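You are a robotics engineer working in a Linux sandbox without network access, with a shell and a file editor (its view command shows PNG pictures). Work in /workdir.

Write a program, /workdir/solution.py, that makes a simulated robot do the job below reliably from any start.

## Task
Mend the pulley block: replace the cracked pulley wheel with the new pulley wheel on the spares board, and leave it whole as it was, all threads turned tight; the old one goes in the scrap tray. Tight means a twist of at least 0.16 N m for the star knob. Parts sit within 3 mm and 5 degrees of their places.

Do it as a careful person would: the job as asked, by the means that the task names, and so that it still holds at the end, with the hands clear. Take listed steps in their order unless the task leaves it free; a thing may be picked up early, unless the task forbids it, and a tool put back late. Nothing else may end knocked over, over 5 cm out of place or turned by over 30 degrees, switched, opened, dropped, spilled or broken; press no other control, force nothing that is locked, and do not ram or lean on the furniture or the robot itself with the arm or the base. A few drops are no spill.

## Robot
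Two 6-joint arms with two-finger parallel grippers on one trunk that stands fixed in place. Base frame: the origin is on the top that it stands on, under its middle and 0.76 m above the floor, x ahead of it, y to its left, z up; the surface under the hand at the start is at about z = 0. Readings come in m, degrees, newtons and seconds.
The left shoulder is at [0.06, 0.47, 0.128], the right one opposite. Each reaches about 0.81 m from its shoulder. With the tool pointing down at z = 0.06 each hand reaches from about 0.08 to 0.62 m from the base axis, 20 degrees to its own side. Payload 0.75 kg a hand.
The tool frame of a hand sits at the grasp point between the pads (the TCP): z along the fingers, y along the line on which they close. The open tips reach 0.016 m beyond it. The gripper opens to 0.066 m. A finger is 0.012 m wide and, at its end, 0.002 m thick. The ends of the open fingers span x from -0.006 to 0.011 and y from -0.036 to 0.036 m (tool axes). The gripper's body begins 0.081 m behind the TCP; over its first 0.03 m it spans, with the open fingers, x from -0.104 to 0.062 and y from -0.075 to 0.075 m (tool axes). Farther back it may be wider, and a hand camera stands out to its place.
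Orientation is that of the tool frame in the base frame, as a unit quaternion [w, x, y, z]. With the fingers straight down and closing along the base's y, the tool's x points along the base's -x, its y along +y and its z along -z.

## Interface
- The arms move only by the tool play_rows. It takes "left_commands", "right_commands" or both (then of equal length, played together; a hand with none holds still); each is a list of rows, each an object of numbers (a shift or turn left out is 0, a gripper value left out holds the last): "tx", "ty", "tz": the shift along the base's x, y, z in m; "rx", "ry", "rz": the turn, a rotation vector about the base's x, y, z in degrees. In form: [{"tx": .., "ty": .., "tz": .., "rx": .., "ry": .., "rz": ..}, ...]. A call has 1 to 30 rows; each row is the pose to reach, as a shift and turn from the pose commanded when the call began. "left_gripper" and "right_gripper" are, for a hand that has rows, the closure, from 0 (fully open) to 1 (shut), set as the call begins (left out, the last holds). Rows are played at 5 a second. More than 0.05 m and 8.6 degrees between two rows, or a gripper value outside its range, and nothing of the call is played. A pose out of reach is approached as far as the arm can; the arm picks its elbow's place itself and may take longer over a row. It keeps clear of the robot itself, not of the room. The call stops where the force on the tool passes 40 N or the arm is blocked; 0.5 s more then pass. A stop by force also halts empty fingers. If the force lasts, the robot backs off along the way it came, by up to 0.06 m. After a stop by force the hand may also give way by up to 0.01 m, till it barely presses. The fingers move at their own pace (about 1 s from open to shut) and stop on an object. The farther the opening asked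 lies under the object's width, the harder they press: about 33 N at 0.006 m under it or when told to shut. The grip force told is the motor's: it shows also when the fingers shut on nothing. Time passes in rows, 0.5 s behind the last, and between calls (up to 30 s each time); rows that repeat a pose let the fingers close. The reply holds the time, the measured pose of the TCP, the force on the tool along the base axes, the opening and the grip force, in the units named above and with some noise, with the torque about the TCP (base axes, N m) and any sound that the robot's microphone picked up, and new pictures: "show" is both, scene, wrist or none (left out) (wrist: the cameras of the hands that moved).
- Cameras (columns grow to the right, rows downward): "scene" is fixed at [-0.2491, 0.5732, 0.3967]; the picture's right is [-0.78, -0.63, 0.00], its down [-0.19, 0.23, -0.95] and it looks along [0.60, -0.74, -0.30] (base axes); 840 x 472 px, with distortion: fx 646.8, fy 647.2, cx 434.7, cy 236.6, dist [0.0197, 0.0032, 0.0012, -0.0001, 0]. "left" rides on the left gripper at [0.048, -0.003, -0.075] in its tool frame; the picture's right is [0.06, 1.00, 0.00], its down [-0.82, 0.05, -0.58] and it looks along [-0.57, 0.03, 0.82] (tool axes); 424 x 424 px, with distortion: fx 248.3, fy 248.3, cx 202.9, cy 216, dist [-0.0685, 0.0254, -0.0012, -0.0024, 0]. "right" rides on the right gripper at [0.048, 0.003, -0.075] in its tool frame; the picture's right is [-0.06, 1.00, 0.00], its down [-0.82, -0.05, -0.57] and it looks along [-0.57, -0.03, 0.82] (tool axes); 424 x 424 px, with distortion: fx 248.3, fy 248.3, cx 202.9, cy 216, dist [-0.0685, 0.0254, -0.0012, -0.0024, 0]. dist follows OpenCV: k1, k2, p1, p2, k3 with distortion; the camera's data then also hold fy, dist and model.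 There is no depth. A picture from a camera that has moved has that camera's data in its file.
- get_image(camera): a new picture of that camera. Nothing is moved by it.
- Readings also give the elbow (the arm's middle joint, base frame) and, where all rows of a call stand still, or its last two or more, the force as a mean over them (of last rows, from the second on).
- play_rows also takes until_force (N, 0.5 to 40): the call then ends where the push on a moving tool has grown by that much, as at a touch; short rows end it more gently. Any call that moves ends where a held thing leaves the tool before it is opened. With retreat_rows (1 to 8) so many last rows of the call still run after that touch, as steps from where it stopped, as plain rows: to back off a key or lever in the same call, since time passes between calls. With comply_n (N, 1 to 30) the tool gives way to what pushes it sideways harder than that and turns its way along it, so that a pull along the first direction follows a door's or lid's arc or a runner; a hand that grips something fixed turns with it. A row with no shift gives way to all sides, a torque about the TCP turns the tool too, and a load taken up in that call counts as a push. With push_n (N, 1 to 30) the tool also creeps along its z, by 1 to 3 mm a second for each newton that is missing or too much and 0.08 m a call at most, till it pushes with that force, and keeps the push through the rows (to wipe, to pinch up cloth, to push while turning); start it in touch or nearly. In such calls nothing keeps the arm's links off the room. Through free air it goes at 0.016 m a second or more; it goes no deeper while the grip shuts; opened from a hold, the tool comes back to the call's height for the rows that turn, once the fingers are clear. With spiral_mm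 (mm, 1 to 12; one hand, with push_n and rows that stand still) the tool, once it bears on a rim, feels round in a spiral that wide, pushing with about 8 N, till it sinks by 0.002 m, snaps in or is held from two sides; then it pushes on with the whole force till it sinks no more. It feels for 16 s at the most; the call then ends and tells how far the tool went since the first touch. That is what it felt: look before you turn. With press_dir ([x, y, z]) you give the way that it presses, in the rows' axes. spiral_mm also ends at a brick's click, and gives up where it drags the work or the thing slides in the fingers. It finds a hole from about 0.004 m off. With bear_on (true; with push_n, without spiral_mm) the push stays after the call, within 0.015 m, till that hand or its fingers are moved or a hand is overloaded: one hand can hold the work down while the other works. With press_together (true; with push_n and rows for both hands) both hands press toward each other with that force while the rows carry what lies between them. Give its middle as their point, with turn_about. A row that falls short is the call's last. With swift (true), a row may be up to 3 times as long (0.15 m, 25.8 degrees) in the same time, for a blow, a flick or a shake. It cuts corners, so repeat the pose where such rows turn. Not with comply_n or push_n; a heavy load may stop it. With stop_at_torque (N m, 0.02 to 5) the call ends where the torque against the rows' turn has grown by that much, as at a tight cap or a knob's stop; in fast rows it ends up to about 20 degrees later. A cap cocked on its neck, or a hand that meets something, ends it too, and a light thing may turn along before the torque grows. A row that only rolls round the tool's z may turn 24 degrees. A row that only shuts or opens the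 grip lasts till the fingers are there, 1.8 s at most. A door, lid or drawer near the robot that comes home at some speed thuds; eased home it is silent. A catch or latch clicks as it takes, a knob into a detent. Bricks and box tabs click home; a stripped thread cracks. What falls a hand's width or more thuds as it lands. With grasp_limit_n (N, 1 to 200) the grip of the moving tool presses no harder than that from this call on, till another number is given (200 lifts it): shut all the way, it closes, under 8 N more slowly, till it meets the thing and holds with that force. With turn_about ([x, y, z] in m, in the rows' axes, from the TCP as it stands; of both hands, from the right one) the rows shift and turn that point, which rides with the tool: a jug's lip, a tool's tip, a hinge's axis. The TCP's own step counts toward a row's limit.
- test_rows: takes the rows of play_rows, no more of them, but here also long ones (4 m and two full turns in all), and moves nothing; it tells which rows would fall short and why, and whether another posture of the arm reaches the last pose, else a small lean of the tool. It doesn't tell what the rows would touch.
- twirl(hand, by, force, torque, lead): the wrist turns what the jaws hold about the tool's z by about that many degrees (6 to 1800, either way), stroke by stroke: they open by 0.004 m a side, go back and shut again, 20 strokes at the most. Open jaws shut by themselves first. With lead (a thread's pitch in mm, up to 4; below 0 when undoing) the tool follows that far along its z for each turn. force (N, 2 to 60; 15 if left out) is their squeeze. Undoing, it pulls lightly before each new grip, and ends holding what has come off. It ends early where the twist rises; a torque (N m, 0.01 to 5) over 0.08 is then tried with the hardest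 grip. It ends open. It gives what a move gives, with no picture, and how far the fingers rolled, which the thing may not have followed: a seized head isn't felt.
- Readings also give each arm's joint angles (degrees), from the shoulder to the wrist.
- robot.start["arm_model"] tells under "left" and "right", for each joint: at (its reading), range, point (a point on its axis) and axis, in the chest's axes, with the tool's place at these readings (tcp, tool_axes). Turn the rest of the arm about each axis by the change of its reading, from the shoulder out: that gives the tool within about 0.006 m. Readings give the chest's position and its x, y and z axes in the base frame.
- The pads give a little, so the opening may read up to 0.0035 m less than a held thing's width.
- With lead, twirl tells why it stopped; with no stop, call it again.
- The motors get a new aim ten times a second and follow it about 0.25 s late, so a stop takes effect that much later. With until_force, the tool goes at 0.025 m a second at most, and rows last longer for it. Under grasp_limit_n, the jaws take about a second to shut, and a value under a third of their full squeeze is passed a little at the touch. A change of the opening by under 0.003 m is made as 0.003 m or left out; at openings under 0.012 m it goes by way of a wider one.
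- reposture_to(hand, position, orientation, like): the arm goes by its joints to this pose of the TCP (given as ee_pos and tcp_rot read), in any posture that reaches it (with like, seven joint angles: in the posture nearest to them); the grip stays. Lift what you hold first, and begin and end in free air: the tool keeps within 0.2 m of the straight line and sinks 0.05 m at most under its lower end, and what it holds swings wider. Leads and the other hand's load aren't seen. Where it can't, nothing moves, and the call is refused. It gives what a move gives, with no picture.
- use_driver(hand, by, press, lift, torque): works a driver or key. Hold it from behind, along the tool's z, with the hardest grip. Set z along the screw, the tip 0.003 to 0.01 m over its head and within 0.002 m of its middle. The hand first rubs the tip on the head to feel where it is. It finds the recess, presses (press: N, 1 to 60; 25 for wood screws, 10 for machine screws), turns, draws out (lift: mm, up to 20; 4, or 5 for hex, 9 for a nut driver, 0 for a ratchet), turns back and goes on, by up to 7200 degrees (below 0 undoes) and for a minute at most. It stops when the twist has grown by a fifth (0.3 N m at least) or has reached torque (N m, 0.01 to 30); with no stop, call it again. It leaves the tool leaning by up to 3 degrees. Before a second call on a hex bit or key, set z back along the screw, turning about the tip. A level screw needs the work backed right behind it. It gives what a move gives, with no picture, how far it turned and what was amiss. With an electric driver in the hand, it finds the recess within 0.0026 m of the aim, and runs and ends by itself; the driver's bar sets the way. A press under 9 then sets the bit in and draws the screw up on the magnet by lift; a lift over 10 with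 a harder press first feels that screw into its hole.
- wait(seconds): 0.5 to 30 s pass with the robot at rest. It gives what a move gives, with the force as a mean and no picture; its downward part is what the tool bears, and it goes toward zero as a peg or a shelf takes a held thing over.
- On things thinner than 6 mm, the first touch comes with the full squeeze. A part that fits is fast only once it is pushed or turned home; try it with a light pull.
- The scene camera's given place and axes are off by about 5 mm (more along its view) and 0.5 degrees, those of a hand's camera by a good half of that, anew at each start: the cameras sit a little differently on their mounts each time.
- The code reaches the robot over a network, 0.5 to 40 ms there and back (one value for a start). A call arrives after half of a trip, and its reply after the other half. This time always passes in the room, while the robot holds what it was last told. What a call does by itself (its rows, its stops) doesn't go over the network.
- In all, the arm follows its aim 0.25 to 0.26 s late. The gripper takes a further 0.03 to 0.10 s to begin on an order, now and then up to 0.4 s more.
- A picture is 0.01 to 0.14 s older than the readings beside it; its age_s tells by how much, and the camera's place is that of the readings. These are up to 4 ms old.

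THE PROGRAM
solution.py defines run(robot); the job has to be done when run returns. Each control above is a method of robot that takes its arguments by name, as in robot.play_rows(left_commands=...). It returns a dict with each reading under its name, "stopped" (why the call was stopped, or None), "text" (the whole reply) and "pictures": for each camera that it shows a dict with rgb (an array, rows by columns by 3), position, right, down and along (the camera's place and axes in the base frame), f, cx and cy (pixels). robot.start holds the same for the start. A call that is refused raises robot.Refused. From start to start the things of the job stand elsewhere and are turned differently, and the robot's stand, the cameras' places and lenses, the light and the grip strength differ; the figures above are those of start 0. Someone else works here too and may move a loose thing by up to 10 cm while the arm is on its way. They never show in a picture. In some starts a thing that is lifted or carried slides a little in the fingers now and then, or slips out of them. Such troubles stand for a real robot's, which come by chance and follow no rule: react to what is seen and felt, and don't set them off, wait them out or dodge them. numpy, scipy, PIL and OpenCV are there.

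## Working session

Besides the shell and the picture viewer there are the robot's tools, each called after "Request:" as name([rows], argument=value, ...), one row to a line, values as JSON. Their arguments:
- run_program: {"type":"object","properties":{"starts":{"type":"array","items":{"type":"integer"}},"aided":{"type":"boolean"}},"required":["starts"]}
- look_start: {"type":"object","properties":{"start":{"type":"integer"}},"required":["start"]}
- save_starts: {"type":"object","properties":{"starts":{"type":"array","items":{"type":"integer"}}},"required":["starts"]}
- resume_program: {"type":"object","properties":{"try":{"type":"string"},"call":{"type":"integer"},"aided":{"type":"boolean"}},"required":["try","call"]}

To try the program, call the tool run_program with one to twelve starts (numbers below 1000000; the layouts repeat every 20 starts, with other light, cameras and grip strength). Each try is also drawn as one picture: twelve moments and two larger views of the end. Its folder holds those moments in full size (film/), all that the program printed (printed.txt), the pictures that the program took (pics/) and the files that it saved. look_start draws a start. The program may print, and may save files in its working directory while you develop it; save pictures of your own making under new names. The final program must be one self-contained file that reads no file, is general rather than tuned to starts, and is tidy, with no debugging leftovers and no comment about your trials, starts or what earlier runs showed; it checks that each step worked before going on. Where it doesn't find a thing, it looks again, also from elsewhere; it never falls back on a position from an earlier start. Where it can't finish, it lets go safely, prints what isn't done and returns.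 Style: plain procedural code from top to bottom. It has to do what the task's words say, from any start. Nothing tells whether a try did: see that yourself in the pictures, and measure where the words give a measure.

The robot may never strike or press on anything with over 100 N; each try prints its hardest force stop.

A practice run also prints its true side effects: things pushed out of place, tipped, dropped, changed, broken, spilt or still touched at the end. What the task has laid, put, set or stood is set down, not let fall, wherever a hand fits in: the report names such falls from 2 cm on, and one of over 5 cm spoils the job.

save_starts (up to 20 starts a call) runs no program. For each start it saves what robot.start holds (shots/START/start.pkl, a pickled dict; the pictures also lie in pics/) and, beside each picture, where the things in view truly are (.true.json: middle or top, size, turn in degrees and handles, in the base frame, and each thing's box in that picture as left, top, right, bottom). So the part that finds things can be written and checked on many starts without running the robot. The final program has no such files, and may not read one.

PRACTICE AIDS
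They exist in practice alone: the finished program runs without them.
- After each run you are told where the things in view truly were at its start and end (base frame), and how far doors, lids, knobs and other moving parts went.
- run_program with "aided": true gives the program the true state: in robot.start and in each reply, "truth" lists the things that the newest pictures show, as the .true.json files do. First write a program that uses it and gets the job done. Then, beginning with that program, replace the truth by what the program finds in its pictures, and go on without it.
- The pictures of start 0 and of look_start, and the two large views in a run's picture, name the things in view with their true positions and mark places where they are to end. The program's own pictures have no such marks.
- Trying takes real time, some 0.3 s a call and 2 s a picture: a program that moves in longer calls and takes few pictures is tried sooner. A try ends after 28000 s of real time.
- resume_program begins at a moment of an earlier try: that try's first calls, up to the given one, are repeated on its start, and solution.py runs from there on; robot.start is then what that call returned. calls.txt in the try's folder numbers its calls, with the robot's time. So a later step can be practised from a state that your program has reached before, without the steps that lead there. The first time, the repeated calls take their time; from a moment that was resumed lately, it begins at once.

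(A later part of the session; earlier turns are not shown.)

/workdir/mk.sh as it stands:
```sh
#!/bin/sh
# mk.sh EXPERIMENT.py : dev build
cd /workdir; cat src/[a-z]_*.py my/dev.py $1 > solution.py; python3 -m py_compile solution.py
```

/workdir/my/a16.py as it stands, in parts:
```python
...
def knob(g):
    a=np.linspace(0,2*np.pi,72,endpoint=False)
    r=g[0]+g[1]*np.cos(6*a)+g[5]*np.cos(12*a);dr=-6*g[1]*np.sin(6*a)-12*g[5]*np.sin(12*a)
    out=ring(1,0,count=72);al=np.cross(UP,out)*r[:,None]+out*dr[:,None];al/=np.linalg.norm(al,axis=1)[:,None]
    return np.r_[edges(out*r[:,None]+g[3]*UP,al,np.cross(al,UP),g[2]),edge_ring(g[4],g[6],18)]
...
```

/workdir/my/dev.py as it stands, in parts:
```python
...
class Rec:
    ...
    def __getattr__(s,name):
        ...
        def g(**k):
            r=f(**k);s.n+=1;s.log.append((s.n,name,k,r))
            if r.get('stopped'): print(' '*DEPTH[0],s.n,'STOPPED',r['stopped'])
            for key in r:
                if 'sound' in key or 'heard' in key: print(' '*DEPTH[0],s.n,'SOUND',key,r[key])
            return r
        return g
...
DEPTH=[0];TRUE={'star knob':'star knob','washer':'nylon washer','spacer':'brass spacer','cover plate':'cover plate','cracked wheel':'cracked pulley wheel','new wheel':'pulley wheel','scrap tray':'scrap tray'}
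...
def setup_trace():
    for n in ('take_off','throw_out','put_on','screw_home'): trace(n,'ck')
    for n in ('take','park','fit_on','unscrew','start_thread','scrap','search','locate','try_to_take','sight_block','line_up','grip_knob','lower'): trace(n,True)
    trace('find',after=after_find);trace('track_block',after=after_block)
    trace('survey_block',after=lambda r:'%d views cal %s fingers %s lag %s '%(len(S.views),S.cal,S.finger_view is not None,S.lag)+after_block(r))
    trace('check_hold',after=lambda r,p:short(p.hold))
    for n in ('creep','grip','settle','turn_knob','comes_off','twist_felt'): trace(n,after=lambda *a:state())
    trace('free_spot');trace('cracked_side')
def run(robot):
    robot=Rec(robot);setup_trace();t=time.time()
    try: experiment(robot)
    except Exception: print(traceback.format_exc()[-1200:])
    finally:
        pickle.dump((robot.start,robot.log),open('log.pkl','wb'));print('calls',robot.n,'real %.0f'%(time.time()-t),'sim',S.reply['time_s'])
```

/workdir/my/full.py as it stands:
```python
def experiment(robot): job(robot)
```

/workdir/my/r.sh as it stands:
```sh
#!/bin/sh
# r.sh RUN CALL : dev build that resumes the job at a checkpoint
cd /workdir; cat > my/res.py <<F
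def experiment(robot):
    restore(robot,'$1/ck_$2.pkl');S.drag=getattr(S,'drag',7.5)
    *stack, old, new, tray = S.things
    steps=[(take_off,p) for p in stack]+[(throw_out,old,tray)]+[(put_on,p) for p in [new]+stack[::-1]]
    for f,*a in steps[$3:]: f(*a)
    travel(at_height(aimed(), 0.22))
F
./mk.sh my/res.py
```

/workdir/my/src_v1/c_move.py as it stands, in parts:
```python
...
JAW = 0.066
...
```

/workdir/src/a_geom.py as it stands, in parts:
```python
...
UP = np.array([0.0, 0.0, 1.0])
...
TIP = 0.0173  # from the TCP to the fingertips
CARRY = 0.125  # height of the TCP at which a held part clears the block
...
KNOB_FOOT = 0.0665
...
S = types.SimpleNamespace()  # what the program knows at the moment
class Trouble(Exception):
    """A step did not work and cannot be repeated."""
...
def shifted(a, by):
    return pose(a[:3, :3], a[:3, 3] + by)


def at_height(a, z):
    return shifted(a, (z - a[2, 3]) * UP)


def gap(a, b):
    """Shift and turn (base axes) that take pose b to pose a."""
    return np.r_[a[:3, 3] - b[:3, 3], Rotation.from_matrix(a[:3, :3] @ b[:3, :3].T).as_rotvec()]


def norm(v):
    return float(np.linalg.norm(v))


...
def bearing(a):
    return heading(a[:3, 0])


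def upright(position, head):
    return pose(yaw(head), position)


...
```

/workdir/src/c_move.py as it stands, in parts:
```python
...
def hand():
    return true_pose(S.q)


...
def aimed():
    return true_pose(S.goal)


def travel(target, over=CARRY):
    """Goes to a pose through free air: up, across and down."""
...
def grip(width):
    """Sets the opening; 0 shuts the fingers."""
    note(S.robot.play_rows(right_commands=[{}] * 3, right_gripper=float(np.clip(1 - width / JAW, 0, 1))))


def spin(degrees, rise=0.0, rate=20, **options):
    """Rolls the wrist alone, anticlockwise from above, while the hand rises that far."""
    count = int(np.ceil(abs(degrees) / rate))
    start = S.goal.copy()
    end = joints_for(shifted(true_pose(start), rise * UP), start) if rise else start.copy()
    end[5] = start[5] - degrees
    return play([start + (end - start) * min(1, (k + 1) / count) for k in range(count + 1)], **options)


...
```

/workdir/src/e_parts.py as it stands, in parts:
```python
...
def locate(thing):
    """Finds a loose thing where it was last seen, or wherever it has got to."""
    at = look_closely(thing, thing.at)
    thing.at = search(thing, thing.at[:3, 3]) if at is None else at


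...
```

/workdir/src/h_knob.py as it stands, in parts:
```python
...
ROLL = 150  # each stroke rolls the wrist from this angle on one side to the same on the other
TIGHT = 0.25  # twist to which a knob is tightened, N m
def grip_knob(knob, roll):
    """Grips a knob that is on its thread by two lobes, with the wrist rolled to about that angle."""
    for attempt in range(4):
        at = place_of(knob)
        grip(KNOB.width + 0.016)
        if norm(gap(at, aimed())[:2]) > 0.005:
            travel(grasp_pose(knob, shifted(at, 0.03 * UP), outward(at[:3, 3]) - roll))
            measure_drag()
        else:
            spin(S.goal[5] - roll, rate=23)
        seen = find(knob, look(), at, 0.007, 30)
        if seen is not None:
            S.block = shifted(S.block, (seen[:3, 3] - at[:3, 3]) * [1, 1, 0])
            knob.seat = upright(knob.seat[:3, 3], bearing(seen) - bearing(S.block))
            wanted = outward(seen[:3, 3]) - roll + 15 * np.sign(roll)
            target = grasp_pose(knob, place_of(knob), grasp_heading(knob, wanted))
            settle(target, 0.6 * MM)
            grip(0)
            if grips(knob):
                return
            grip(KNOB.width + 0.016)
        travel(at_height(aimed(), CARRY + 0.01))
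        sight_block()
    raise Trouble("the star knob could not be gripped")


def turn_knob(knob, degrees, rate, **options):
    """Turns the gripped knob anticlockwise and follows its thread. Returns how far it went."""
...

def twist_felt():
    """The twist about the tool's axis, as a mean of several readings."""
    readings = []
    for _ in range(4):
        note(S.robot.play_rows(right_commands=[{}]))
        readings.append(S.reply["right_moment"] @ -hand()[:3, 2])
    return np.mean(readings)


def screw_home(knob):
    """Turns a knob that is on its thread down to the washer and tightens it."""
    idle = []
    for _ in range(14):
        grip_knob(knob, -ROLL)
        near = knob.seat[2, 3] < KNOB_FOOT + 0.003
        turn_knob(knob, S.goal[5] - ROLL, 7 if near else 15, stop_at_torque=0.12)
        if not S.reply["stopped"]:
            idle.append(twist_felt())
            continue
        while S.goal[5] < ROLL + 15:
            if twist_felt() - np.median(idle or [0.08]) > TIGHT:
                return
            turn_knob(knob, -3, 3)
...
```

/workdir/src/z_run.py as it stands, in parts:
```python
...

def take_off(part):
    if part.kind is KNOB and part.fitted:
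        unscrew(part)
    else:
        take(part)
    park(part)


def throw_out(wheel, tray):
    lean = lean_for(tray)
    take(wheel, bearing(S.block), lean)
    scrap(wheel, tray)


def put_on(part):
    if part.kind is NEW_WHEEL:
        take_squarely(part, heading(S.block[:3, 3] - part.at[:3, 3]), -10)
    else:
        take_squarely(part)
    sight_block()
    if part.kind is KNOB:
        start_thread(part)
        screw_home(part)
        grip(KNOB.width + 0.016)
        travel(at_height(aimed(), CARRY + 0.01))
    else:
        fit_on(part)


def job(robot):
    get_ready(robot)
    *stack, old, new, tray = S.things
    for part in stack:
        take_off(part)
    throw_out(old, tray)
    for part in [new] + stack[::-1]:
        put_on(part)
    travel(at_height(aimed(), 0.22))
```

View /workdir/runs/012_start2/film.png

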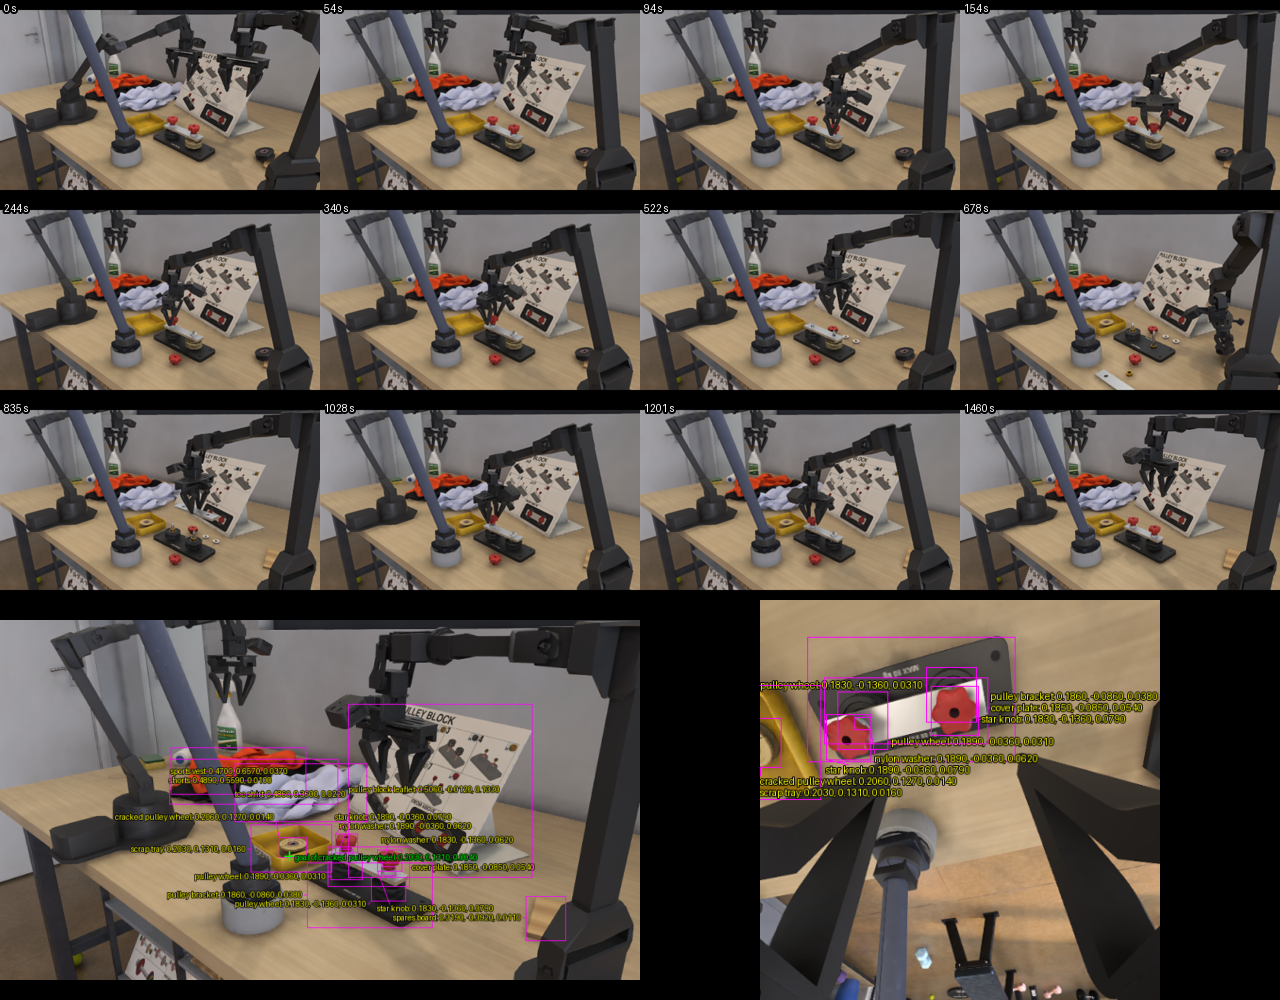

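```bash
cd /workdir && awk '/put_on\(star/{f=1} f' runs/012_start2/printed.txt | cut -c1-185 | grep -v -E '^ +[0-9]+ (grip\(|settle|find|> (sight|locate|try_to|lower|line_up|grip_knob))' | head -120
```

```text
471 > put_on(star knob)
 471 > take(star knob, None, 0)
   476 creep(0.0638, 0.002) -> 0.003582 hand [  35.8 -100.1   60.2] h-1 z[-0.4  0.1] q7 -29 gap 55.4 F[-1.2, -0.6, -7.9] M[0.25, -0.11, 0.04]
   481 creep(0.0193, 0.002) -> 0.001199 hand [ 36.3 -99.2  20.5] h-1 z[-0.  -0.1] q7 -29 gap 55.4 F[1.9, 2.2, 4.9] M[-0.24, 0.17, -0.01]
   483 creep(0.03479) -> 0.002264 hand [ 35.9 -98.5  32.5] h-1 z[-0.3 -0. ] q7 -29 gap 36.4 F[-0.6, -1.6, -7.6] M[0.27, -0.15, -0.03]
 484 check_hold(star knob) -> pic <[-0.1 -0.  18.6] y180 t179.8>
  486 track_block(pic, 8) -> True <[192.9 -81.3   0. ] y87 t0.0> true ([0.188, -0.082, 0.038], -93.0, 0)
 486 > start_thread(star knob)
   489 check_hold(star knob) -> pic <[-0.2 -0.  18.5] y180 t179.7>
   489 track_block(pic, 1) -> True <[192.9 -80.7   0. ] y87 t0.0> true ([0.188, -0.082, 0.038], -93.0, 0)
  490 creep(0.1186, 0.002) -> 0.004452 hand [ 49.4   0.8 114.2] h151 z[-0.4  0.1] q7 -168 gap 36.4 F[0.1, -0.4, -7.8] M[0.23, -0.13, -0.04]
  496 creep(0.09147, 0.001) -> 0.001278 hand [50.3 -0.1 92.8] h151 z[-0.1 -0.4] q7 -168 gap 36.4 F[1.1, 2.0, 10.3] M[-0.28, 0.11, 0.0]
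   499 creep(0.09528, 0.002) -> 0.002634 hand [49.2  1.1 92.6] h178 z[-0.2  0.1] q7 165 gap 36.4 F[-2.0, -7.4, -17.6] M[0.28, -0.12, 0.01]
   500 creep(0.09022, 0.002) -> 0.000939 hand [49.7  1.1 91.2] h178 z[-0. -0.] q7 165 gap 36.4 F[2.6, 6.6, 14.0] M[-0.29, 0.16, 0.04]
  500 comes_off() -> False hand [49.7  1.1 91.2] h178 z[-0. -0.] q7 165 gap 36.4 F[2.6, 6.6, 14.0] M[-0.29, 0.16, 0.04]
 500 > screw_home(star knob)
  508 turn_knob(star knob, -285, 15) -> -284.7 hand [50.3  0.4 92. ] h-167 z[ 0.2 -0.1] q7 150 gap 37.9 F[1.5, 2.8, 8.4] M[-0.29, 0.21, 0.06]
  512 twist_felt() -> 0.04472 hand [50.3  0.4 92. ] h-167 z[ 0.2 -0.1] q7 150 gap 37.9 F[1.4, 1.4, 8.3] M[-0.15, 0.15, 0.02]
  520 turn_knob(star knob, -300.5, 15) -> -300.2 hand [49.8  0.4 89.3] h-167 z[-0.2 -0.1] q7 150 gap 36.4 F[1.8, 2.1, 7.0] M[-0.23, 0.23, 0.04]
  524 twist_felt() -> 0.02871 hand [49.8  0.4 89.2] h-167 z[-0.2 -0.2] q7 150 gap 36.4 F[1.2, 0.7, 7.2] M[-0.11, 0.19, 0.0]
  533 turn_knob(star knob, -300.2, 15) -> -299.4 hand [50.1  0.4 87.9] h-167 z[-0.2 -0.1] q7 150 gap 36.3 F[2.5, 6.7, 10.7] M[-0.32, 0.09, 0.08]
  537 twist_felt() -> 0.06533 hand [50.1  0.4 87.9] h-167 z[-0.1 -0. ] q7 150 gap 36.2 F[2.6, 7.7, 10.0] M[-0.3, 0.12, 0.06]
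  545 turn_knob(star knob, -301.1, 15) -> -300.5 hand [50.4  0.4 87.8] h-167 z[ 0.1 -0.2] q7 150 gap 36.6 F[1.4, 3.9, 7.8] M[-0.25, 0.06, 0.06]
  549 twist_felt() -> 0.08052 hand [50.4  0.4 87.7] h-167 z[ 0.1 -0.2] q7 150 gap 36.6 F[1.5, 3.9, 6.0] M[-0.23, 0.05, 0.07]
  558 turn_knob(star knob, -301.1, 7) -> -300.8 hand [50.   0.3 86.3] h-167 z[ 0.1 -0.2] q7 150 gap 36.4 F[0.4, 1.2, 5.2] M[0.09, 0.11, 0.09]
  562 twist_felt() -> 0.06174 hand [50.   0.3 86.3] h-167 z[ 0.1 -0.2] q7 150 gap 36.4 F[-0.6, -3.0, 3.6] M[0.27, -0.06, 0.05]
  569 turn_knob(star knob, -300.7, 7) -> -300.1 hand [50.   0.6 85.5] h-167 z[-0.  -0.1] q7 150 gap 36.4 F[1.6, 5.2, 5.2] M[-0.18, 0.11, 0.05]
  573 twist_felt() -> 0.05025 hand [49.9  0.6 85.5] h-167 z[-0.  -0.1] q7 150 gap 36.4 F[0.6, 3.6, 5.3] M[-0.11, 0.15, 0.06]
    583 STOPPED stopped in row 6 (right hand): the torque grew by the amount asked; the commanded pose is now the measured one
  583 turn_knob(star knob, -300.7, 7) -> -32.66 hand [50.1 -1.2 85.8] h101 z[-0.1 -0.4] q7 -118 gap 36.6 F[-1.1, 0.4, -1.8] M[-0.03, -0.03, -0.26]
  587 twist_felt() -> -0.241 hand [50.1 -1.3 85.8] h101 z[-0.  -0.4] q7 -118 gap 36.6 F[0.3, -0.8, -0.1] M[0.17, -0.03, -0.22]
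  588 turn_knob(star knob, -3, 3) -> -0.9581 hand [50.1 -1.2 85.7] h100 z[-0.1 -0.4] q7 -117 gap 36.6 F[6.4, 13.9, -0.8] M[-0.28, 0.13, 0.25]
  592 twist_felt() -> 0.2313 hand [50.  -1.2 85.7] h100 z[ 0.  -0.6] q7 -117 gap 36.6 F[4.7, 12.0, -3.7] M[-0.48, 0.11, 0.25]
  593 turn_knob(star knob, -3, 3) -> -2.958 hand [49.9 -1.2 85.7] h97 z[-0.  -0.5] q7 -114 gap 36.6 F[3.9, 7.4, -4.4] M[-0.31, 0.14, 0.27]
  597 twist_felt() -> 0.261 hand [49.9 -1.2 85.7] h97 z[ 0.  -0.7] q7 -114 gap 36.6 F[4.1, 5.4, -6.4] M[-0.31, 0.11, 0.25]
  598 turn_knob(star knob, -3, 3) -> -2.471 hand [49.9 -1.2 85.7] h94 z[ 0.  -0.7] q7 -111 gap 36.6 F[4.3, 6.5, -6.2] M[-0.27, 0.14, 0.3]
  602 twist_felt() -> 0.3464 hand [49.9 -1.2 85.7] h94 z[ 0.  -0.8] q7 -111 gap 36.6 F[-0.2, -0.7, -11.3] M[0.24, -0.14, 0.33]
604 > put_on(star knob)
 604 > take(star knob, None, 0)
   609 creep(0.0638, 0.002) -> 8.861e-05 hand [-60.1  99.5  63.7] h1 z[-0.  -0.1] q7 -6 gap 55.6 F[0.5, -1.2, -7.6] M[0.28, 0.03, -0.02]
   614 creep(0.0193, 0.002) -> 9.116e-05 hand [-58.1  99.8  19.4] h0 z[-0.1 -0.3] q7 -5 gap 55.6 F[0.6, 2.6, 4.5] M[-0.3, -0.02, 0.03]
   616 creep(0.03388) -> 0.0006613 hand [-59.6 100.5  33.2] h0 z[ 0.2 -0.2] q7 -5 gap 36.4 F[-0.8, -1.9, -8.2] M[0.25, -0.08, 0.01]
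 617 check_hold(star knob) -> pic <[ 0.   0.  18.2] y-180 t179.8>
  619 track_block(pic, 8) -> True <[192.6 -81.9   0. ] y87 t0.0> true ([0.187, -0.083, 0.038], -93.0, 0)
 619 > start_thread(star knob)
   622 check_hold(star knob) -> pic <[-0.  -0.  18.2] y180 t179.8>
   622 track_block(pic, 1) -> True <[192.4 -81.9   0. ] y87 t0.0> true ([0.187, -0.083, 0.038], -93.0, 0)
  623 creep(0.1182, 0.002) -> -0.001067 hand [-49.9  -0.2 119.3] h147 z[0.3 0.3] q7 -169 gap 36.4 F[-0.3, -0.7, -8.0] M[0.21, -0.17, -0.02]
  628 creep(0.09116, 0.001) -> 0.00146 hand [-49.7   0.1  92.6] h147 z[ 0.1 -0.1] q7 -168 gap 36.3 F[2.4, 2.5, 11.6] M[-0.11, 0.26, 0.01]
   631 creep(0.09502, 0.002) -> 0.003274 hand [-52.2   1.1  91.8] h173 z[-0.6 -0. ] q7 165 gap 36.2 F[-3.6, -6.7, -21.6] M[0.19, -0.29, 0.03]
   632 creep(0.0899, 0.002) -> 0.0001663 hand [-51.9   1.   90.1] h173 z[-0.4 -0.1] q7 165 gap 36.0 F[0.5, -0.2, 16.5] M[-0.32, 0.13, 0.02]
  632 comes_off() -> False hand [-51.9   1.   90.1] h173 z[-0.4 -0.1] q7 165 gap 36.0 F[0.5, -0.2, 16.5] M[-0.32, 0.13, 0.02]
 632 > screw_home(star knob)
  640 turn_knob(star knob, -285, 15) -> -284.6 hand [-49.3   0.5  89.8] h-171 z[-0.3 -0.1] q7 150 gap 36.3 F[1.4, 4.5, 8.5] M[-0.28, 0.22, 0.06]
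  644 twist_felt() -> 0.0933 hand [-49.3   0.5  89.8] h-171 z[-0.1 -0.1] q7 150 gap 36.3 F[2.3, 3.9, 7.4] M[-0.25, 0.11, 0.1]
  651 turn_knob(star knob, -300.6, 15) -> -300.6 hand [-49.6   0.5  89.7] h-172 z[ 0.1 -0.1] q7 150 gap 36.4 F[0.9, 0.2, 3.8] M[0.0, 0.18, 0.04]
  655 twist_felt() -> 0.03509 hand [-49.6   0.5  89.6] h-172 z[ 0.1 -0.1] q7 150 gap 36.4 F[2.4, 4.1, 8.2] M[-0.19, 0.16, 0.03]
  663 turn_knob(star knob, -300.4, 15) -> -300 hand [-50.3   0.2  88.5] h-171 z[ 0.  -0.1] q7 150 gap 36.4 F[1.9, 3.5, 11.1] M[-0.26, 0.17, 0.07]
  667 twist_felt() -> 0.08052 hand [-50.3   0.2  88.4] h-171 z[-0.  -0.2] q7 150 gap 36.4 F[1.5, 2.9, 11.0] M[-0.24, 0.18, 0.09]
  674 turn_knob(star knob, -300.5, 15) -> -299.8 hand [-49.8   0.4  86.7] h-171 z[-0.1  0.1] q7 150 gap 36.2 F[2.8, 2.2, 8.6] M[-0.25, 0.33, 0.03]
  678 twist_felt() -> 0.04001 hand [-49.8   0.3  86.7] h-171 z[-0.2 -0. ] q7 150 gap 36.2 F[0.7, -2.5, 3.7] M[0.23, -0.01, 0.03]
  686 turn_knob(star knob, -300.3, 7) -> -300 hand [-50.    0.4  86.3] h-171 z[-0.1 -0.3] q7 150 gap 36.4 F[-0.1, 0.6, 7.4] M[-0.24, 0.21, 0.07]
  690 twist_felt() -> 0.03843 hand [-50.    0.4  86.3] h-171 z[-0.1 -0.3] q7 150 gap 36.4 F[0.0, 1.5, 6.7] M[-0.12, 0.11, 0.03]
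  699 turn_knob(star knob, -300.7, 7) -> -300.3 hand [-49.8   0.3  86.1] h-171 z[ 0.  -0.1] q7 150 gap 36.6 F[-0.8, 0.2, 7.1] M[-0.08, -0.06, 0.08]
  703 twist_felt() -> 0.0625 hand [-49.8   0.3  86. ] h-171 z[ 0.  -0.1] q7 150 gap 36.4 F[0.3, -0.8, 7.3] M[-0.01, 0.1, 0.03]
    711 STOPPED stopped in row 6 (right hand): the torque grew by the amount asked; the commanded pose is now the measured one
  711 turn_knob(star knob, -300.6, 7) -> -35.08 hand [-50.1   0.4  85.1] h94 z[-0.2 -0.3] q7 -115 gap 36.4 F[0.3, 2.7, 2.4] M[-0.07, 0.03, -0.27]
  715 twist_felt() -> -0.184 hand [-50.1   0.4  85.1] h95 z[-0.2 -0.3] q7 -116 gap 36.4 F[0.4, 2.6, 1.0] M[-0.18, 0.02, -0.2]
  716 turn_knob(star knob, -3, 3) -> -1.101 hand [-50.1   0.5  85.1] h93 z[-0.1 -0.2] q7 -115 gap 36.4 F[2.0, 4.5, -5.5] M[-0.19, 0.16, 0.28]
  720 twist_felt() -> 0.2538 hand [-50.1   0.5  85.1] h93 z[-0.1 -0.3] q7 -114 gap 36.4 F[1.5, 3.5, -5.8] M[-0.31, 0.17, 0.25]
  721 turn_knob(star knob, -3, 3) -> -2.716 hand [-50.1   0.5  85.1] h90 z[-0.1 -0.2] q7 -112 gap 36.4 F[1.4, 4.2, -9.0] M[-0.23, 0.12, 0.3]
  725 twist_felt() -> 0.2708 hand [-50.1   0.5  85.1] h90 z[-0.1 -0.2] q7 -112 gap 36.4 F[1.3, 2.6, -8.7] M[-0.13, 0.11, 0.27]
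  726 turn_knob(star knob, -3, 3) -> -2.714 hand [-50.1   0.5  85.1] h88 z[-0.1 -0.3] q7 -109 gap 36.4 F[1.8, 3.2, -5.3] M[-0.35, 0.15, 0.32]
  730 twist_felt() -> 0.2914 hand [-50.1   0.5  85.1] h87 z[-0.1 -0.2] q7 -109 gap 36.4 F[1.9, 3.3, -5.6] M[-0.27, 0.13, 0.29]
  731 turn_knob(star knob, -3, 3) -> -2.906 hand [-50.1   0.5  85.1] h85 z[ 0.  -0.3] q7 -106 gap 36.4 F[1.8, 3.6, -6.1] M[-0.28, 0.17, 0.33]
  735 twist_felt() -> 0.2789 hand [-50.2   0.5  85. ] h84 z[ 0.  -0.4] q7 -105 gap 36.4 F[1.6, 2.5, -5.8] M[-0.27, 0.18, 0.27]
  736 turn_knob(star knob, -3, 3) -> -2.169 hand [-50.    1.   84.9] h83 z[-0.1 -0.7] q7 -103 gap 36.4 F[1.6, 2.8, -6.0] M[-0.19, 0.14, 0.54]
  740 twist_felt() -> 0.5414 hand [-50.1   1.   84.9] h82 z[-0.1 -0.7] q7 -103 gap 36.4 F[0.9, 3.2, -6.7] M[-0.3, 0.11, 0.53]
calls 743 real 600 sim 1459.8
```

```bash
cd /workdir && python3 - <<'E'
def sub(p,a,b):
    s=open(p).read();assert a in s,(p,a);open(p,'w').write(s.replace(a,b))
s=open('src/h_knob.py').read();a=s.index('def twist_felt')
s=s[:a]+'''def twist_felt():
    return float(S.reply["right_moment"] @ -hand()[:3, 2])


def screw_home(knob):
    """Turns a knob that is on its thread down to the washer and tightens it."""
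    idle = []
    for _ in range(14):
        grip_knob(knob, -ROLL)
        near = knob.seat[2, 3] < KNOB_FOOT + 0.003
        turn_knob(knob, S.goal[5] - ROLL, 7 if near else 15, stop_at_torque=0.12)
        if not S.reply["stopped"]:
            idle.append(twist_felt())
            continue
        enough, count = TIGHT + np.median(idle or [0.08]), 0
        while S.goal[5] < ROLL + 15:
            turn_knob(knob, 0 if count else -1.5, 3)
            count = count + 1 if twist_felt() > enough else 0
            if count == 3:
                return
    raise Trouble("the star knob did not get tight")
'''
open('src/h_knob.py','w').write(s)
sub('src/c_move.py',"    count = int(np.ceil(abs(degrees) / rate))\n","    count = int(abs(degrees) / rate) + 1\n")
sub('src/z_run.py','''def job(robot):''','''def find_dropped(part):
    """Finds a part that has left the fingers: on its stud, or wherever it has come to lie."""
    last = hand() @ part.hold
    part.at, S.held = upright(last[:3, 3] * [1, 1, 0], bearing(last)), None
    travel(at_height(aimed(), max(aimed()[2, 3], CARRY + 0.01)))
    grip(JAW)
    locate(part)


def insist(step, part, *more):
    """Does a step, and does it anew if the part slips from the fingers on the way."""
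    for _ in range(5):
        try:
            return step(part, *more)
        except Slipped:
            find_dropped(part)
    raise Trouble("the %s keeps slipping" % part.kind.name)


def job(robot):''')
sub('src/z_run.py','''        take_off(part)
    throw_out(old, tray)''','''        insist(take_off, part)
    insist(throw_out, old, tray)''')
sub('src/z_run.py','''        put_on(part)
    travel''','''        insist(put_on, part)
    travel''')
sub('my/dev.py',"for n in ('creep','grip','settle','turn_knob','comes_off','twist_felt')","for n in ('creep','grip','settle','turn_knob','comes_off')")
sub('my/dev.py',"('take_off','throw_out','put_on','screw_home')","('take_off','throw_out','put_on','screw_home','find_dropped')")
sub('my/dev.py',"""            for key in r:
                if 'sound' in key or 'heard' in key: print(' '*DEPTH[0],s.n,'SOUND',key,r[key])
""","""            for l in r['text'].split('\\n'):
                if l and not l.startswith(('left_','right_','chest','time','right joints','left joints','truth','stopped')): print(' '*DEPTH[0],s.n,'TEXT',l[:150])
""")
sub('my/dev.py',"print('calls',robot.n,","print('.\\n'*1000+OUT[0]);print('calls',robot.n,")
sub('my/dev.py',"    except Exception: print(traceback.format_exc()[-1200:])","    except Exception as e: print(traceback.format_exc()[-1200:]);OUT[0]=repr(e)")
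sub('my/dev.py',"FITS=[]\n","FITS=[];OUT=['done']\n")
sub('my/dev.py',"'.\\n'*1000","' '*3000+'\\n'")
E
sed -i 's/for f,\*a in steps\[$3:\]: f(\*a)/for a in steps[$3:]: insist(*a)/' my/r.sh; ./mk.sh my/full.py
```

```text
(no output)
```

Request:
run_program(starts=[0,1,3,4], aided=true)

```text
start 0: the program ran to its end; ended at 198 s after 93 calls; force stops 0; side effects: pb knob1 is still touched; picture: runs/013_start0/film.png
truly, at the start (base frame, m): pulley bracket middle [0.221, -0.063, 0.038], turned -81.0 degrees; pulley wheel middle [0.212, -0.014, 0.031], turned -81.0 degrees; nylon washer middle [0.212, -0.014, 0.062], turned -81.0 degrees; pulley wheel middle [0.275, -0.379, 0.019], turned -87.0 degrees; nylon washer middle [0.229, -0.113, 0.062], turned -81.0 degrees; cover plate middle [0.221, -0.063, 0.054], turned -81.0 degrees; star knob middle [0.212, -0.014, 0.079], turned -81.0 degrees; star knob middle [0.229, -0.113, 0.079], turned -81.0 degrees; cracked pulley wheel middle [0.229, -0.113, 0.031], turned -81.0 degrees; scrap top [0.291, 0.169, 0.004], turned -89.0 degrees; scrap tray middle [0.291, 0.169, 0.016], turned -89.0 degrees; spares board middle [0.297, -0.343, 0.011], turned -96.0 degrees; pulley block leaflet middle [0.564, -0.145, 0.133], turned -96.0 degrees; table box left latch middle [0.337, -0.477, 0.119], turned to 148.0 degrees (shut 0.0, open 150.0); tee shirt middle [0.536, 0.41, 0.022], its own corners (two of the hem, then the upper outer ends) [[0.791, 0.296, 0.003], [0.791, 0.458, 0.009], [0.446, 0.505, 0.035], [0.435, 0.303, 0.046]], the middle of its top edge [0.315, 0.414, 0.008], 34% lying open
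truly, at the end (base frame, m): pulley bracket middle [0.22, -0.064, 0.038], turned -81.0 degrees; pulley wheel middle [0.212, -0.015, 0.031], turned -81.0 degrees; nylon washer middle [0.212, -0.014, 0.062], turned -81.0 degrees; pulley wheel middle [0.275, -0.379, 0.019], turned -87.0 degrees; nylon washer middle [0.227, -0.113, 0.062], turned -81.0 degrees; cover plate middle [0.22, -0.064, 0.054], turned -81.0 degrees; star knob middle [0.212, -0.014, 0.079], turned -81.0 degrees; star knob middle [0.227, -0.113, 0.087], turned -173.0 degrees; cracked pulley wheel middle [0.227, -0.113, 0.031], turned -81.0 degrees; scrap top [0.291, 0.169, 0.004], turned -89.0 degrees; spares board middle [0.297, -0.343, 0.011], turned -96.0 degrees; scrap tray middle [0.291, 0.169, 0.016], turned -89.0 degrees; pulley block leaflet middle [0.564, -0.145, 0.133], turned -96.0 degrees; tee shirt middle [0.536, 0.41, 0.022], its own corners (two of the hem, then the upper outer ends) [[0.791, 0.296, 0.003], [0.791, 0.458, 0.009], [0.446, 0.505, 0.035], [0.435, 0.303, 0.046]], the middle of its top edge [0.315, 0.414, 0.008], 34% lying open; table box left latch middle [0.337, -0.477, 0.119], turned to 148.0 degrees (shut 0.0, open 150.0); shorts middle [0.539, 0.609, 0.01], its own corners (two of the hem, then the upper outer ends) [[0.277, 0.706, 0.002], [0.327, 0.475, 0.002], [0.792, 0.538, 0.014], [0.737, 0.736, 0.002]], the middle of its top edge [0.772, 0.619, 0.006], 49% lying open
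truly, parts that move: table box left latch turns from 0 (shut) to 150 (open) degrees: 148 at the start, 148 to 148 on the way, 148 at the end
                                                                                                                                                                                                                                                                                                                                                                                                                                                                                                                                                                                                                                                                                                                                                                                                                                                                                                                                                                                                                                                                                                                                                                                                                                                                                                                                                                                                                                                                                                                                                                                                                                                                                                                                                                                                                                                                                                                                                                                                                                                                                                                                                                                                                                                                                                                                                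                                                                                                                                              
AttributeError("'types.SimpleNamespace' object has no attribute 'drag'")
calls 93 real 138 sim 198.4

start 1: the program ran to its end; ended at 182 s after 86 calls; force stops 0; side effects: pb knob1 is still touched; picture: runs/013_start1/film.png
truly, at the start (base frame, m): pulley bracket middle [0.23, -0.156, 0.038], turned -111.0 degrees; pulley wheel middle [0.248, -0.109, 0.031], turned -111.0 degrees; nylon washer middle [0.248, -0.109, 0.062], turned -111.0 degrees; pulley wheel middle [0.268, -0.457, 0.019], turned -143.0 degrees; nylon washer middle [0.212, -0.202, 0.062], turned -111.0 degrees; cover plate middle [0.23, -0.156, 0.054], turned -111.0 degrees; star knob middle [0.248, -0.109, 0.079], turned -111.0 degrees; star knob middle [0.212, -0.202, 0.079], turned -111.0 degrees; cracked pulley wheel middle [0.212, -0.202, 0.031], turned -111.0 degrees; scrap top [0.265, 0.069, 0.004], turned -100.0 degrees; table box left latch middle [0.337, -0.577, 0.119], turned to 148.0 degrees (shut 0.0, open 150.0); spares board middle [0.309, -0.442, 0.011], turned -89.0 degrees; pulley block leaflet middle [0.501, -0.301, 0.133], turned -92.0 degrees; sports vest middle [0.52, 0.607, 0.037], its own corners (two of the hem, then the upper outer ends) [[0.314, 0.647, 0.002], [0.743, 0.584, 0.009], [0.613, 0.615, 0.041], [0.388, 0.648, 0.04]], the middle of its top edge [0.496, 0.621, 0.072], 30% lying open; shorts middle [0.539, 0.509, 0.01], its own corners (two of the hem, then the upper outer ends) [[0.277, 0.606, 0.002], [0.327, 0.375, 0.002], [0.792, 0.438, 0.014], [0.737, 0.636, 0.002]], the middle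 of its top edge [0.772, 0.52, 0.006], 49% lying open; tee shirt middle [0.536, 0.31, 0.022], its own corners (two of the hem, then the upper outer ends) [[0.791, 0.196, 0.003], [0.79, 0.359, 0.009], [0.446, 0.405, 0.035], [0.435, 0.203, 0.046]], the middle of its top edge [0.315, 0.314, 0.008], 34% lying open
truly, at the end (base frame, m): pulley bracket middle [0.23, -0.156, 0.038], turned -111.0 degrees; pulley wheel middle [0.248, -0.11, 0.031], turned -111.0 degrees; nylon washer middle [0.248, -0.11, 0.062], turned -111.0 degrees; pulley wheel middle [0.268, -0.457, 0.019], turned -143.0 degrees; nylon washer middle [0.212, -0.203, 0.062], turned -111.0 degrees; cover plate middle [0.23, -0.156, 0.054], turned -111.0 degrees; star knob middle [0.248, -0.11, 0.079], turned -111.0 degrees; star knob middle [0.212, -0.203, 0.087], turned -176.0 degrees; cracked pulley wheel middle [0.212, -0.203, 0.031], turned -111.0 degrees; scrap top [0.265, 0.069, 0.004], turned -100.0 degrees; spares board middle [0.309, -0.442, 0.011], turned -89.0 degrees; scrap tray middle [0.265, 0.069, 0.016], turned -100.0 degrees; sports vest middle [0.52, 0.607, 0.037], its own corners (two of the hem, then the upper outer ends) [[0.314, 0.647, 0.002], [0.743, 0.584, 0.009], [0.613, 0.615, 0.041], [0.388, 0.648, 0.04]], the middle of its top edge [0.496, 0.621, 0.072], 30% lying open; shorts middle [0.539, 0.509, 0.01], its own corners (two of the hem, then the upper outer ends) [[0.277, 0.606, 0.002], [0.327, 0.375, 0.002], [0.792, 0.438, 0.014], [0.737, 0.636, 0.002]], the middle of its top edge [0.772, 0.52, 0.006], 49% lying open; pulley block leaflet middle [0.501, -0.301, 0.133], turned -92.0 degrees; tee shirt middle [0.536, 0.31, 0.022], its own corners (two of the hem, then the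 upper outer ends) [[0.791, 0.196, 0.003], [0.79, 0.359, 0.009], [0.446, 0.405, 0.035], [0.435, 0.203, 0.046]], the middle of its top edge [0.315, 0.314, 0.008], 34% lying open
truly, parts that move: table box left latch turns from 0 (shut) to 150 (open) degrees: 148 at the start, 148 to 148 on the way, 148 at the end
                                                                                                                                                                                                                                                                                                                                                                                                                                                                                                                                                                                                                                                                                                                                                                                                                                                                                                                                                                                                                                                                                                                                                                                                                                                                                                                                                                                                                                                                                                                                                                                                                                                                                                                                                                                                                                                                                                                                                                                                                                                                                                                                                               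                                                                                                                                                                                                                                                                                                                               
AttributeError("'types.SimpleNamespace' object has no attribute 'drag'")
calls 86 real 132 sim 182.2

start 3: the program ran to its end; ended at 192 s after 88 calls; force stops 0; side effects: pb knob1 is still touched; picture: runs/013_start3/film.png
truly, at the start (base frame, m): pulley bracket middle [0.181, -0.086, 0.038], turned -59.0 degrees; pulley wheel middle [0.155, -0.043, 0.031], turned -59.0 degrees; nylon washer middle [0.155, -0.043, 0.062], turned -59.0 degrees; pulley wheel middle [0.227, -0.423, 0.016], turned 87.0 degrees; nylon washer middle [0.207, -0.128, 0.062], turned -59.0 degrees; cover plate middle [0.181, -0.086, 0.054], turned -59.0 degrees; star knob middle [0.155, -0.043, 0.079], turned -59.0 degrees; star knob middle [0.207, -0.128, 0.079], turned -59.0 degrees; cracked pulley wheel middle [0.207, -0.128, 0.031], turned -59.0 degrees; pulley block leaflet middle [0.509, -0.087, 0.133], turned -97.0 degrees; scrap tray middle [0.196, 0.152, 0.016], turned -61.0 degrees; table box left latch middle [0.287, -0.527, 0.119], turned to 148.0 degrees (shut 0.0, open 150.0); spares board middle [0.301, -0.429, 0.011], turned -109.0 degrees; tee shirt middle [0.486, 0.36, 0.022], its own corners (two of the hem, then the upper outer ends) [[0.741, 0.246, 0.003], [0.74, 0.409, 0.009], [0.396, 0.455, 0.035], [0.385, 0.253, 0.046]], the middle of its top edge [0.265, 0.364, 0.008], 34% lying open
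truly, at the end (base frame, m): pulley bracket middle [0.181, -0.086, 0.038], turned -59.0 degrees; pulley wheel middle [0.155, -0.043, 0.031], turned -59.0 degrees; nylon washer middle [0.155, -0.043, 0.062], turned -59.0 degrees; pulley wheel middle [0.227, -0.423, 0.016], turned 87.0 degrees; nylon washer middle [0.207, -0.129, 0.062], turned -59.0 degrees; cover plate middle [0.181, -0.086, 0.054], turned -59.0 degrees; star knob middle [0.155, -0.043, 0.079], turned -59.0 degrees; star knob middle [0.207, -0.129, 0.087], turned -112.0 degrees; cracked pulley wheel middle [0.207, -0.129, 0.031], turned -59.0 degrees; scrap tray middle [0.196, 0.152, 0.016], turned -61.0 degrees; pulley block leaflet middle [0.509, -0.087, 0.133], turned -97.0 degrees; spares board middle [0.301, -0.429, 0.011], turned -109.0 degrees; tee shirt middle [0.486, 0.36, 0.022], its own corners (two of the hem, then the upper outer ends) [[0.741, 0.246, 0.003], [0.74, 0.409, 0.009], [0.396, 0.455, 0.035], [0.385, 0.253, 0.046]], the middle of its top edge [0.265, 0.364, 0.008], 34% lying open; shorts middle [0.489, 0.559, 0.01], its own corners (two of the hem, then the upper outer ends) [[0.227, 0.656, 0.002], [0.277, 0.425, 0.002], [0.742, 0.488, 0.014], [0.687, 0.686, 0.002]], the middle of its top edge [0.722, 0.57, 0.006], 49% lying open; sports vest middle [0.47, 0.657, 0.037], its own corners (two of the hem, then the upper outer ends) [[0.264, 0.697, 0.002], [0.693, 0.634, 0.009], [0.563, 0.665, 0.041], [0.338, 0.698, 0.04]], the middle of its top edge [0.446, 0.671, 0.072], 30% lying open; table box left latch middle [0.287, -0.527, 0.119], turned to 148.0 degrees (shut 0.0, open 150.0)
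truly, parts that move: table box left latch turns from 0 (shut) to 150 (open) degrees: 148 at the start, 148 to 148 on the way, 148 at the end
                                                                                                                                                                                                                                                                                                                                                                                                                                                                                                                                                                                                                                                                                                                                                                                                                                                                                                                                                                                                                                                                                                                                                                                                                                                                                                                                                                                                                                                                                                                                                                                                                                                                                                                                                                                                                                                                                                                                                                                                                                                                                                                                                                                                                                                                                                                                                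                                                                                                                                              
AttributeError("'types.SimpleNamespace' object has no attribute 'drag'")
calls 88 real 137 sim 192.2

start 4: the program ran to its end; ended at 204 s after 94 calls; force stops 0; side effects: pb knob1 is still touched; picture: runs/013_start4/film.png
truly, at the start (base frame, m): pulley bracket middle [0.388, -0.184, 0.038], turned -103.0 degrees; pulley wheel middle [0.399, -0.135, 0.031], turned -103.0 degrees; nylon washer middle [0.399, -0.135, 0.062], turned -103.0 degrees; pulley wheel middle [0.375, -0.456, 0.019], turned 115.0 degrees; nylon washer middle [0.376, -0.233, 0.062], turned -103.0 degrees; cover plate middle [0.388, -0.184, 0.054], turned -103.0 degrees; star knob middle [0.399, -0.135, 0.079], turned -103.0 degrees; star knob middle [0.376, -0.233, 0.079], turned -103.0 degrees; cracked pulley wheel middle [0.376, -0.233, 0.031], turned -103.0 degrees; scrap top [0.275, 0.108, 0.004], turned -90.0 degrees; scrap tray middle [0.275, 0.108, 0.016], turned -90.0 degrees; table box left latch middle [0.337, -0.527, 0.119], turned to 148.0 degrees (shut 0.0, open 150.0); spares board middle [0.351, -0.415, 0.011], turned -99.0 degrees; pulley block leaflet middle [0.59, -0.085, 0.133], turned -85.0 degrees
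truly, at the end (base frame, m): pulley bracket middle [0.388, -0.184, 0.038], turned -103.0 degrees; pulley wheel middle [0.399, -0.135, 0.031], turned -103.0 degrees; nylon washer middle [0.399, -0.135, 0.062], turned -103.0 degrees; pulley wheel middle [0.375, -0.456, 0.019], turned 115.0 degrees; nylon washer middle [0.376, -0.233, 0.062], turned -103.0 degrees; cover plate middle [0.388, -0.184, 0.054], turned -103.0 degrees; star knob middle [0.399, -0.135, 0.079], turned -103.0 degrees; star knob middle [0.376, -0.233, 0.086], turned 160.0 degrees; cracked pulley wheel middle [0.376, -0.233, 0.031], turned -103.0 degrees; scrap top [0.275, 0.108, 0.004], turned -90.0 degrees; spares board middle [0.351, -0.415, 0.011], turned -99.0 degrees; pulley block leaflet middle [0.59, -0.085, 0.133], turned -85.0 degrees; table box left latch middle [0.337, -0.527, 0.119], turned to 148.0 degrees (shut 0.0, open 150.0); scrap tray middle [0.275, 0.108, 0.016], turned -90.0 degrees; tee shirt middle [0.536, 0.36, 0.022], its own corners (two of the hem, then the upper outer ends) [[0.791, 0.246, 0.003], [0.791, 0.408, 0.009], [0.446, 0.455, 0.035], [0.435, 0.253, 0.046]], the middle of its top edge [0.315, 0.364, 0.008], 34% lying open; shorts middle [0.539, 0.559, 0.01], its own corners (two of the hem, then the upper outer ends) [[0.277, 0.656, 0.002], [0.327, 0.425, 0.002], [0.792, 0.488, 0.014], [0.737, 0.686, 0.002]], the middle of its top edge [0.772, 0.569, 0.006], 49% lying open
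truly, parts that move: table box left latch turns from 0 (shut) to 150 (open) degrees: 148 at the start, 148 to 148 on the way, 148 at the end
                                                                                                                                                                                                                                                                                                                                                                                                                                                                                                                                                                                                                                                                                                                                                                                                                                                                                                                                                                                                                                                                                                                                                                                                                                                                                                                                                                                                                                                                                                                                                                                                                                                                                                                                                                                                                                                                                                                                                                                                                                                                                                                                                                                                                                                                                                                                                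                                                                                                                                              
AttributeError("'types.SimpleNamespace' object has no attribute 'drag'")
calls 94 real 141 sim 204.4
```

```bash
cd /workdir && python3 - <<'E'
def sub(p,a,b):
    s=open(p).read();assert a in s,(p,a);open(p,'w').write(s.replace(a,b))
sub('src/h_knob.py',"if norm(gap(at, aimed())[:2]) > 0.005:","if norm(gap(shifted(at, TIP * UP), aimed())[:3]) > 0.008:")
E
./mk.sh my/full.py; for s in 0 1 3 4; do head -12 runs/013_start$s/printed.txt | cut -c1-230; done
```

```text
29 survey_block() -> [..] 12 views cal [-0.    0.41 -0.45 -1.51  1.73 -2.2  -0.   -0.25  0.02  1.34  2.65  0.    0.24  1.24 -0.42 -0.   -0.03 -0.06] fingers True lag [ 0.29 -1.7  -0.21 -0.15  0.2   0.28  0.15  0.98  0.45  0.15  0.
29 cracked_side([..]) -> -0.05 
29 > search(new wheel, [ 0.25 -0.34  0.  ])
 31 find(new wheel, pic, <[ 249.3 -335.6    0. ] y0 t0.0>, 0.2, 180, 0.0024, 0.4) -> <[ 270.8 -381.7    7.6] y-0 t0.4> 91 0.84 true-est [4.1 2.7 1.4] yaw -87.0 tilt 0
 33 find(new wheel, pic, <[ 270.8 -381.7    7.6] y-0 t0.4>, 0.02, 12) -> <[ 271.1 -381.6    7.6] y-0 t0.4> 103 0.95 true-est [3.8 2.6 1.4] yaw -87.0 tilt 0
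33 > search(scrap tray, [0.22 0.13 0.  ])
 35 find(scrap tray, pic, <[219.3 134.4   0. ] y0 t0.0>, 0.2, 180, 0.0064, 0.4) -> <[292.  166.   -0.4] y0 t0.2> 53 0.73 true-est [-1.   2.9  0.4] yaw -89.0 tilt 0
 37 find(scrap tray, pic, <[292.  166.   -0.4] y0 t0.2>, 0.02, 12) -> <[291.2 166.8  -0.6] y0 t0.4> 65 0.77 true-est [-0.2  2.1  0.6] yaw -89.0 tilt 0
37 > take_off(star knob)
 37 > unscrew(star knob)
  37 > sight_block()
   39 track_block(pic, 8) -> True <[219.4 -65.4   0. ] y99 t0.0> true ([0.221, -0.063, 0.038], -81.0, 0)
28 survey_block() -> [..] 12 views cal [-0.    0.28  0.09 -1.33  1.99 -1.93  0.   -0.83 -0.58 -1.58 -0.47  0.    1.43  1.3   1.24  0.14  0.45  0.27] fingers True lag [ 0.03 -1.13 -0.28  0.1  -0.07  0.08  0.13  0.93  0.6   0.14  0.
28 cracked_side([..]) -> -0.05 
28 > search(new wheel, [ 0.26 -0.43  0.  ])
 30 find(new wheel, pic, <[ 255.9 -427.1    0. ] y0 t0.0>, 0.2, 180, 0.0024, 0.4) -> <[ 261.3 -460.     8.5] y-0 t1.1> 96 0.89 true-est [6.9 3.1 0.5] yaw -143.0 tilt 0
 32 find(new wheel, pic, <[ 261.3 -460.     8.5] y-0 t1.1>, 0.02, 12) -> <[ 262.  -460.2    8.6] y-0 t1.1> 104 0.96 true-est [6.2 3.2 0.4] yaw -143.0 tilt 0
32 > search(scrap tray, [0.23 0.04 0.  ])
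 34 find(scrap tray, pic, <[225.9  42.9   0. ] y0 t0.0>, 0.2, 180, 0.0064, 0.4) -> <[261.7  67.4  -0.2] y-10 t0.0> 83 0.99 true-est [3.3 1.6 0.2] yaw -100.0 tilt 0
 36 find(scrap tray, pic, <[261.7  67.4  -0.2] y-10 t0.0>, 0.02, 12) -> <[261.6  67.2   0.1] y-10 t0.2> 79 0.94 true-est [ 3.4  1.9 -0.1] yaw -100.0 tilt 0
36 > take_off(star knob)
 36 > unscrew(star knob)
  36 > sight_block()
   38 track_block(pic, 8) -> True <[ 225.9 -157.2    0. ] y69 t0.0> true ([0.23, -0.156, 0.038], -111.0, 0)
29 survey_block() -> [..] 12 views cal [-0.   -0.39  0.2   1.39  0.56 -1.67 -0.    0.47 -0.05  3.02  3.24  0.   -1.87 -0.96 -0.94 -0.33  0.12  0.09] fingers True lag [ 0.01 -1.3  -0.49 -0.13  0.25  0.04  0.17  0.96  0.51  0.18  0.
29 cracked_side([..]) -> -0.05 
29 > search(new wheel, [ 0.2  -0.35  0.  ])
 31 find(new wheel, pic, <[ 204.  -354.1    0. ] y0 t0.0>, 0.2, 180, 0.0024, 0.4) -> <[ 221.6 -421.4    0.1] y0 t0.0> 75 0.69 true-est [ 5.5 -1.6  5.9] yaw 87.0 tilt 13
 33 find(new wheel, pic, <[ 221.6 -421.4    0.1] y0 t0.0>, 0.02, 12) -> <[ 225.6 -422.     4.5] y-0 t13.4> 103 0.95 true-est [ 3.6 -1.7  1.7] yaw 87.0 tilt 13
33 > search(scrap tray, [0.17 0.12 0.  ])
 35 find(scrap tray, pic, <[174.  115.9   0. ] y0 t0.0>, 0.2, 180, 0.0064, 0.4) -> <[187.3 153.5  -0. ] y30 t0.1> 64 0.76 true-est [ 8.7 -1.5  0. ] yaw -61.0 tilt 0
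 37 find(scrap tray, pic, <[187.3 153.5  -0. ] y30 t0.1>, 0.02, 12) -> <[188.2 153.   -0.4] y29 t0.0> 70 0.83 true-est [ 7.8 -1.   0.4] yaw -61.0 tilt 0
37 > take_off(star knob)
 37 > unscrew(star knob)
  37 > sight_block()
   39 track_block(pic, 8) -> True <[174.  -84.2   0. ] y122 t0.0> true ([0.181, -0.086, 0.038], -59.0, 0)
35 survey_block() -> [..] 12 views cal [-0.    0.01 -0.04  3.36  0.17 -2.59  0.   -0.26 -0.42  0.01  2.47  0.    3.11  0.16  5.5  -0.39  0.42  0.21] fingers True lag [ 0.04 -1.37 -0.02 -0.05 -0.21  0.14  0.13  0.92  0.52  0.16  0.
35 cracked_side([..]) -> -0.05 
35 > search(new wheel, [ 0.41 -0.44  0.  ])
 37 find(new wheel, pic, <[ 330.  -444.7    0. ] y0 t0.0>, 0.2, 180, 0.0024, 0.4) -> <[ 373.9 -447.6    9.3] y-0 t0.2> 87 0.81 true-est [ 1.1 -8.4 -0.3] yaw 115.0 tilt 0
 39 find(new wheel, pic, <[ 373.9 -447.6    9.3] y-0 t0.2>, 0.02, 12) -> <[ 374.7 -447.5    9.2] y-0 t0.2> 99 0.92 true-est [ 0.2 -8.5 -0.2] yaw 115.0 tilt 0
39 > search(scrap tray, [0.38 0.03 0.  ])
 41 find(scrap tray, pic, <[330.   25.3   0. ] y0 t0.0>, 0.2, 180, 0.0064, 0.4) -> <[263.8 115.9  -0.1] y1 t0.0> 66 1.00 true-est [11.2 -7.9  0.1] yaw -90.0 tilt 0
 43 find(scrap tray, pic, <[263.8 115.9  -0.1] y1 t0.0>, 0.02, 12) -> <[264.  114.6  -0. ] y1 t0.1> 81 0.96 true-est [11.  -6.5  0. ] yaw -90.0 tilt 0
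43 > take_off(star knob)
 43 > unscrew(star knob)
  43 > sight_block()
   45 track_block(pic, 8) -> True <[ 382.7 -174.9    0. ] y78 t0.0> true ([0.388, -0.184, 0.038], -103.0, 0)
```

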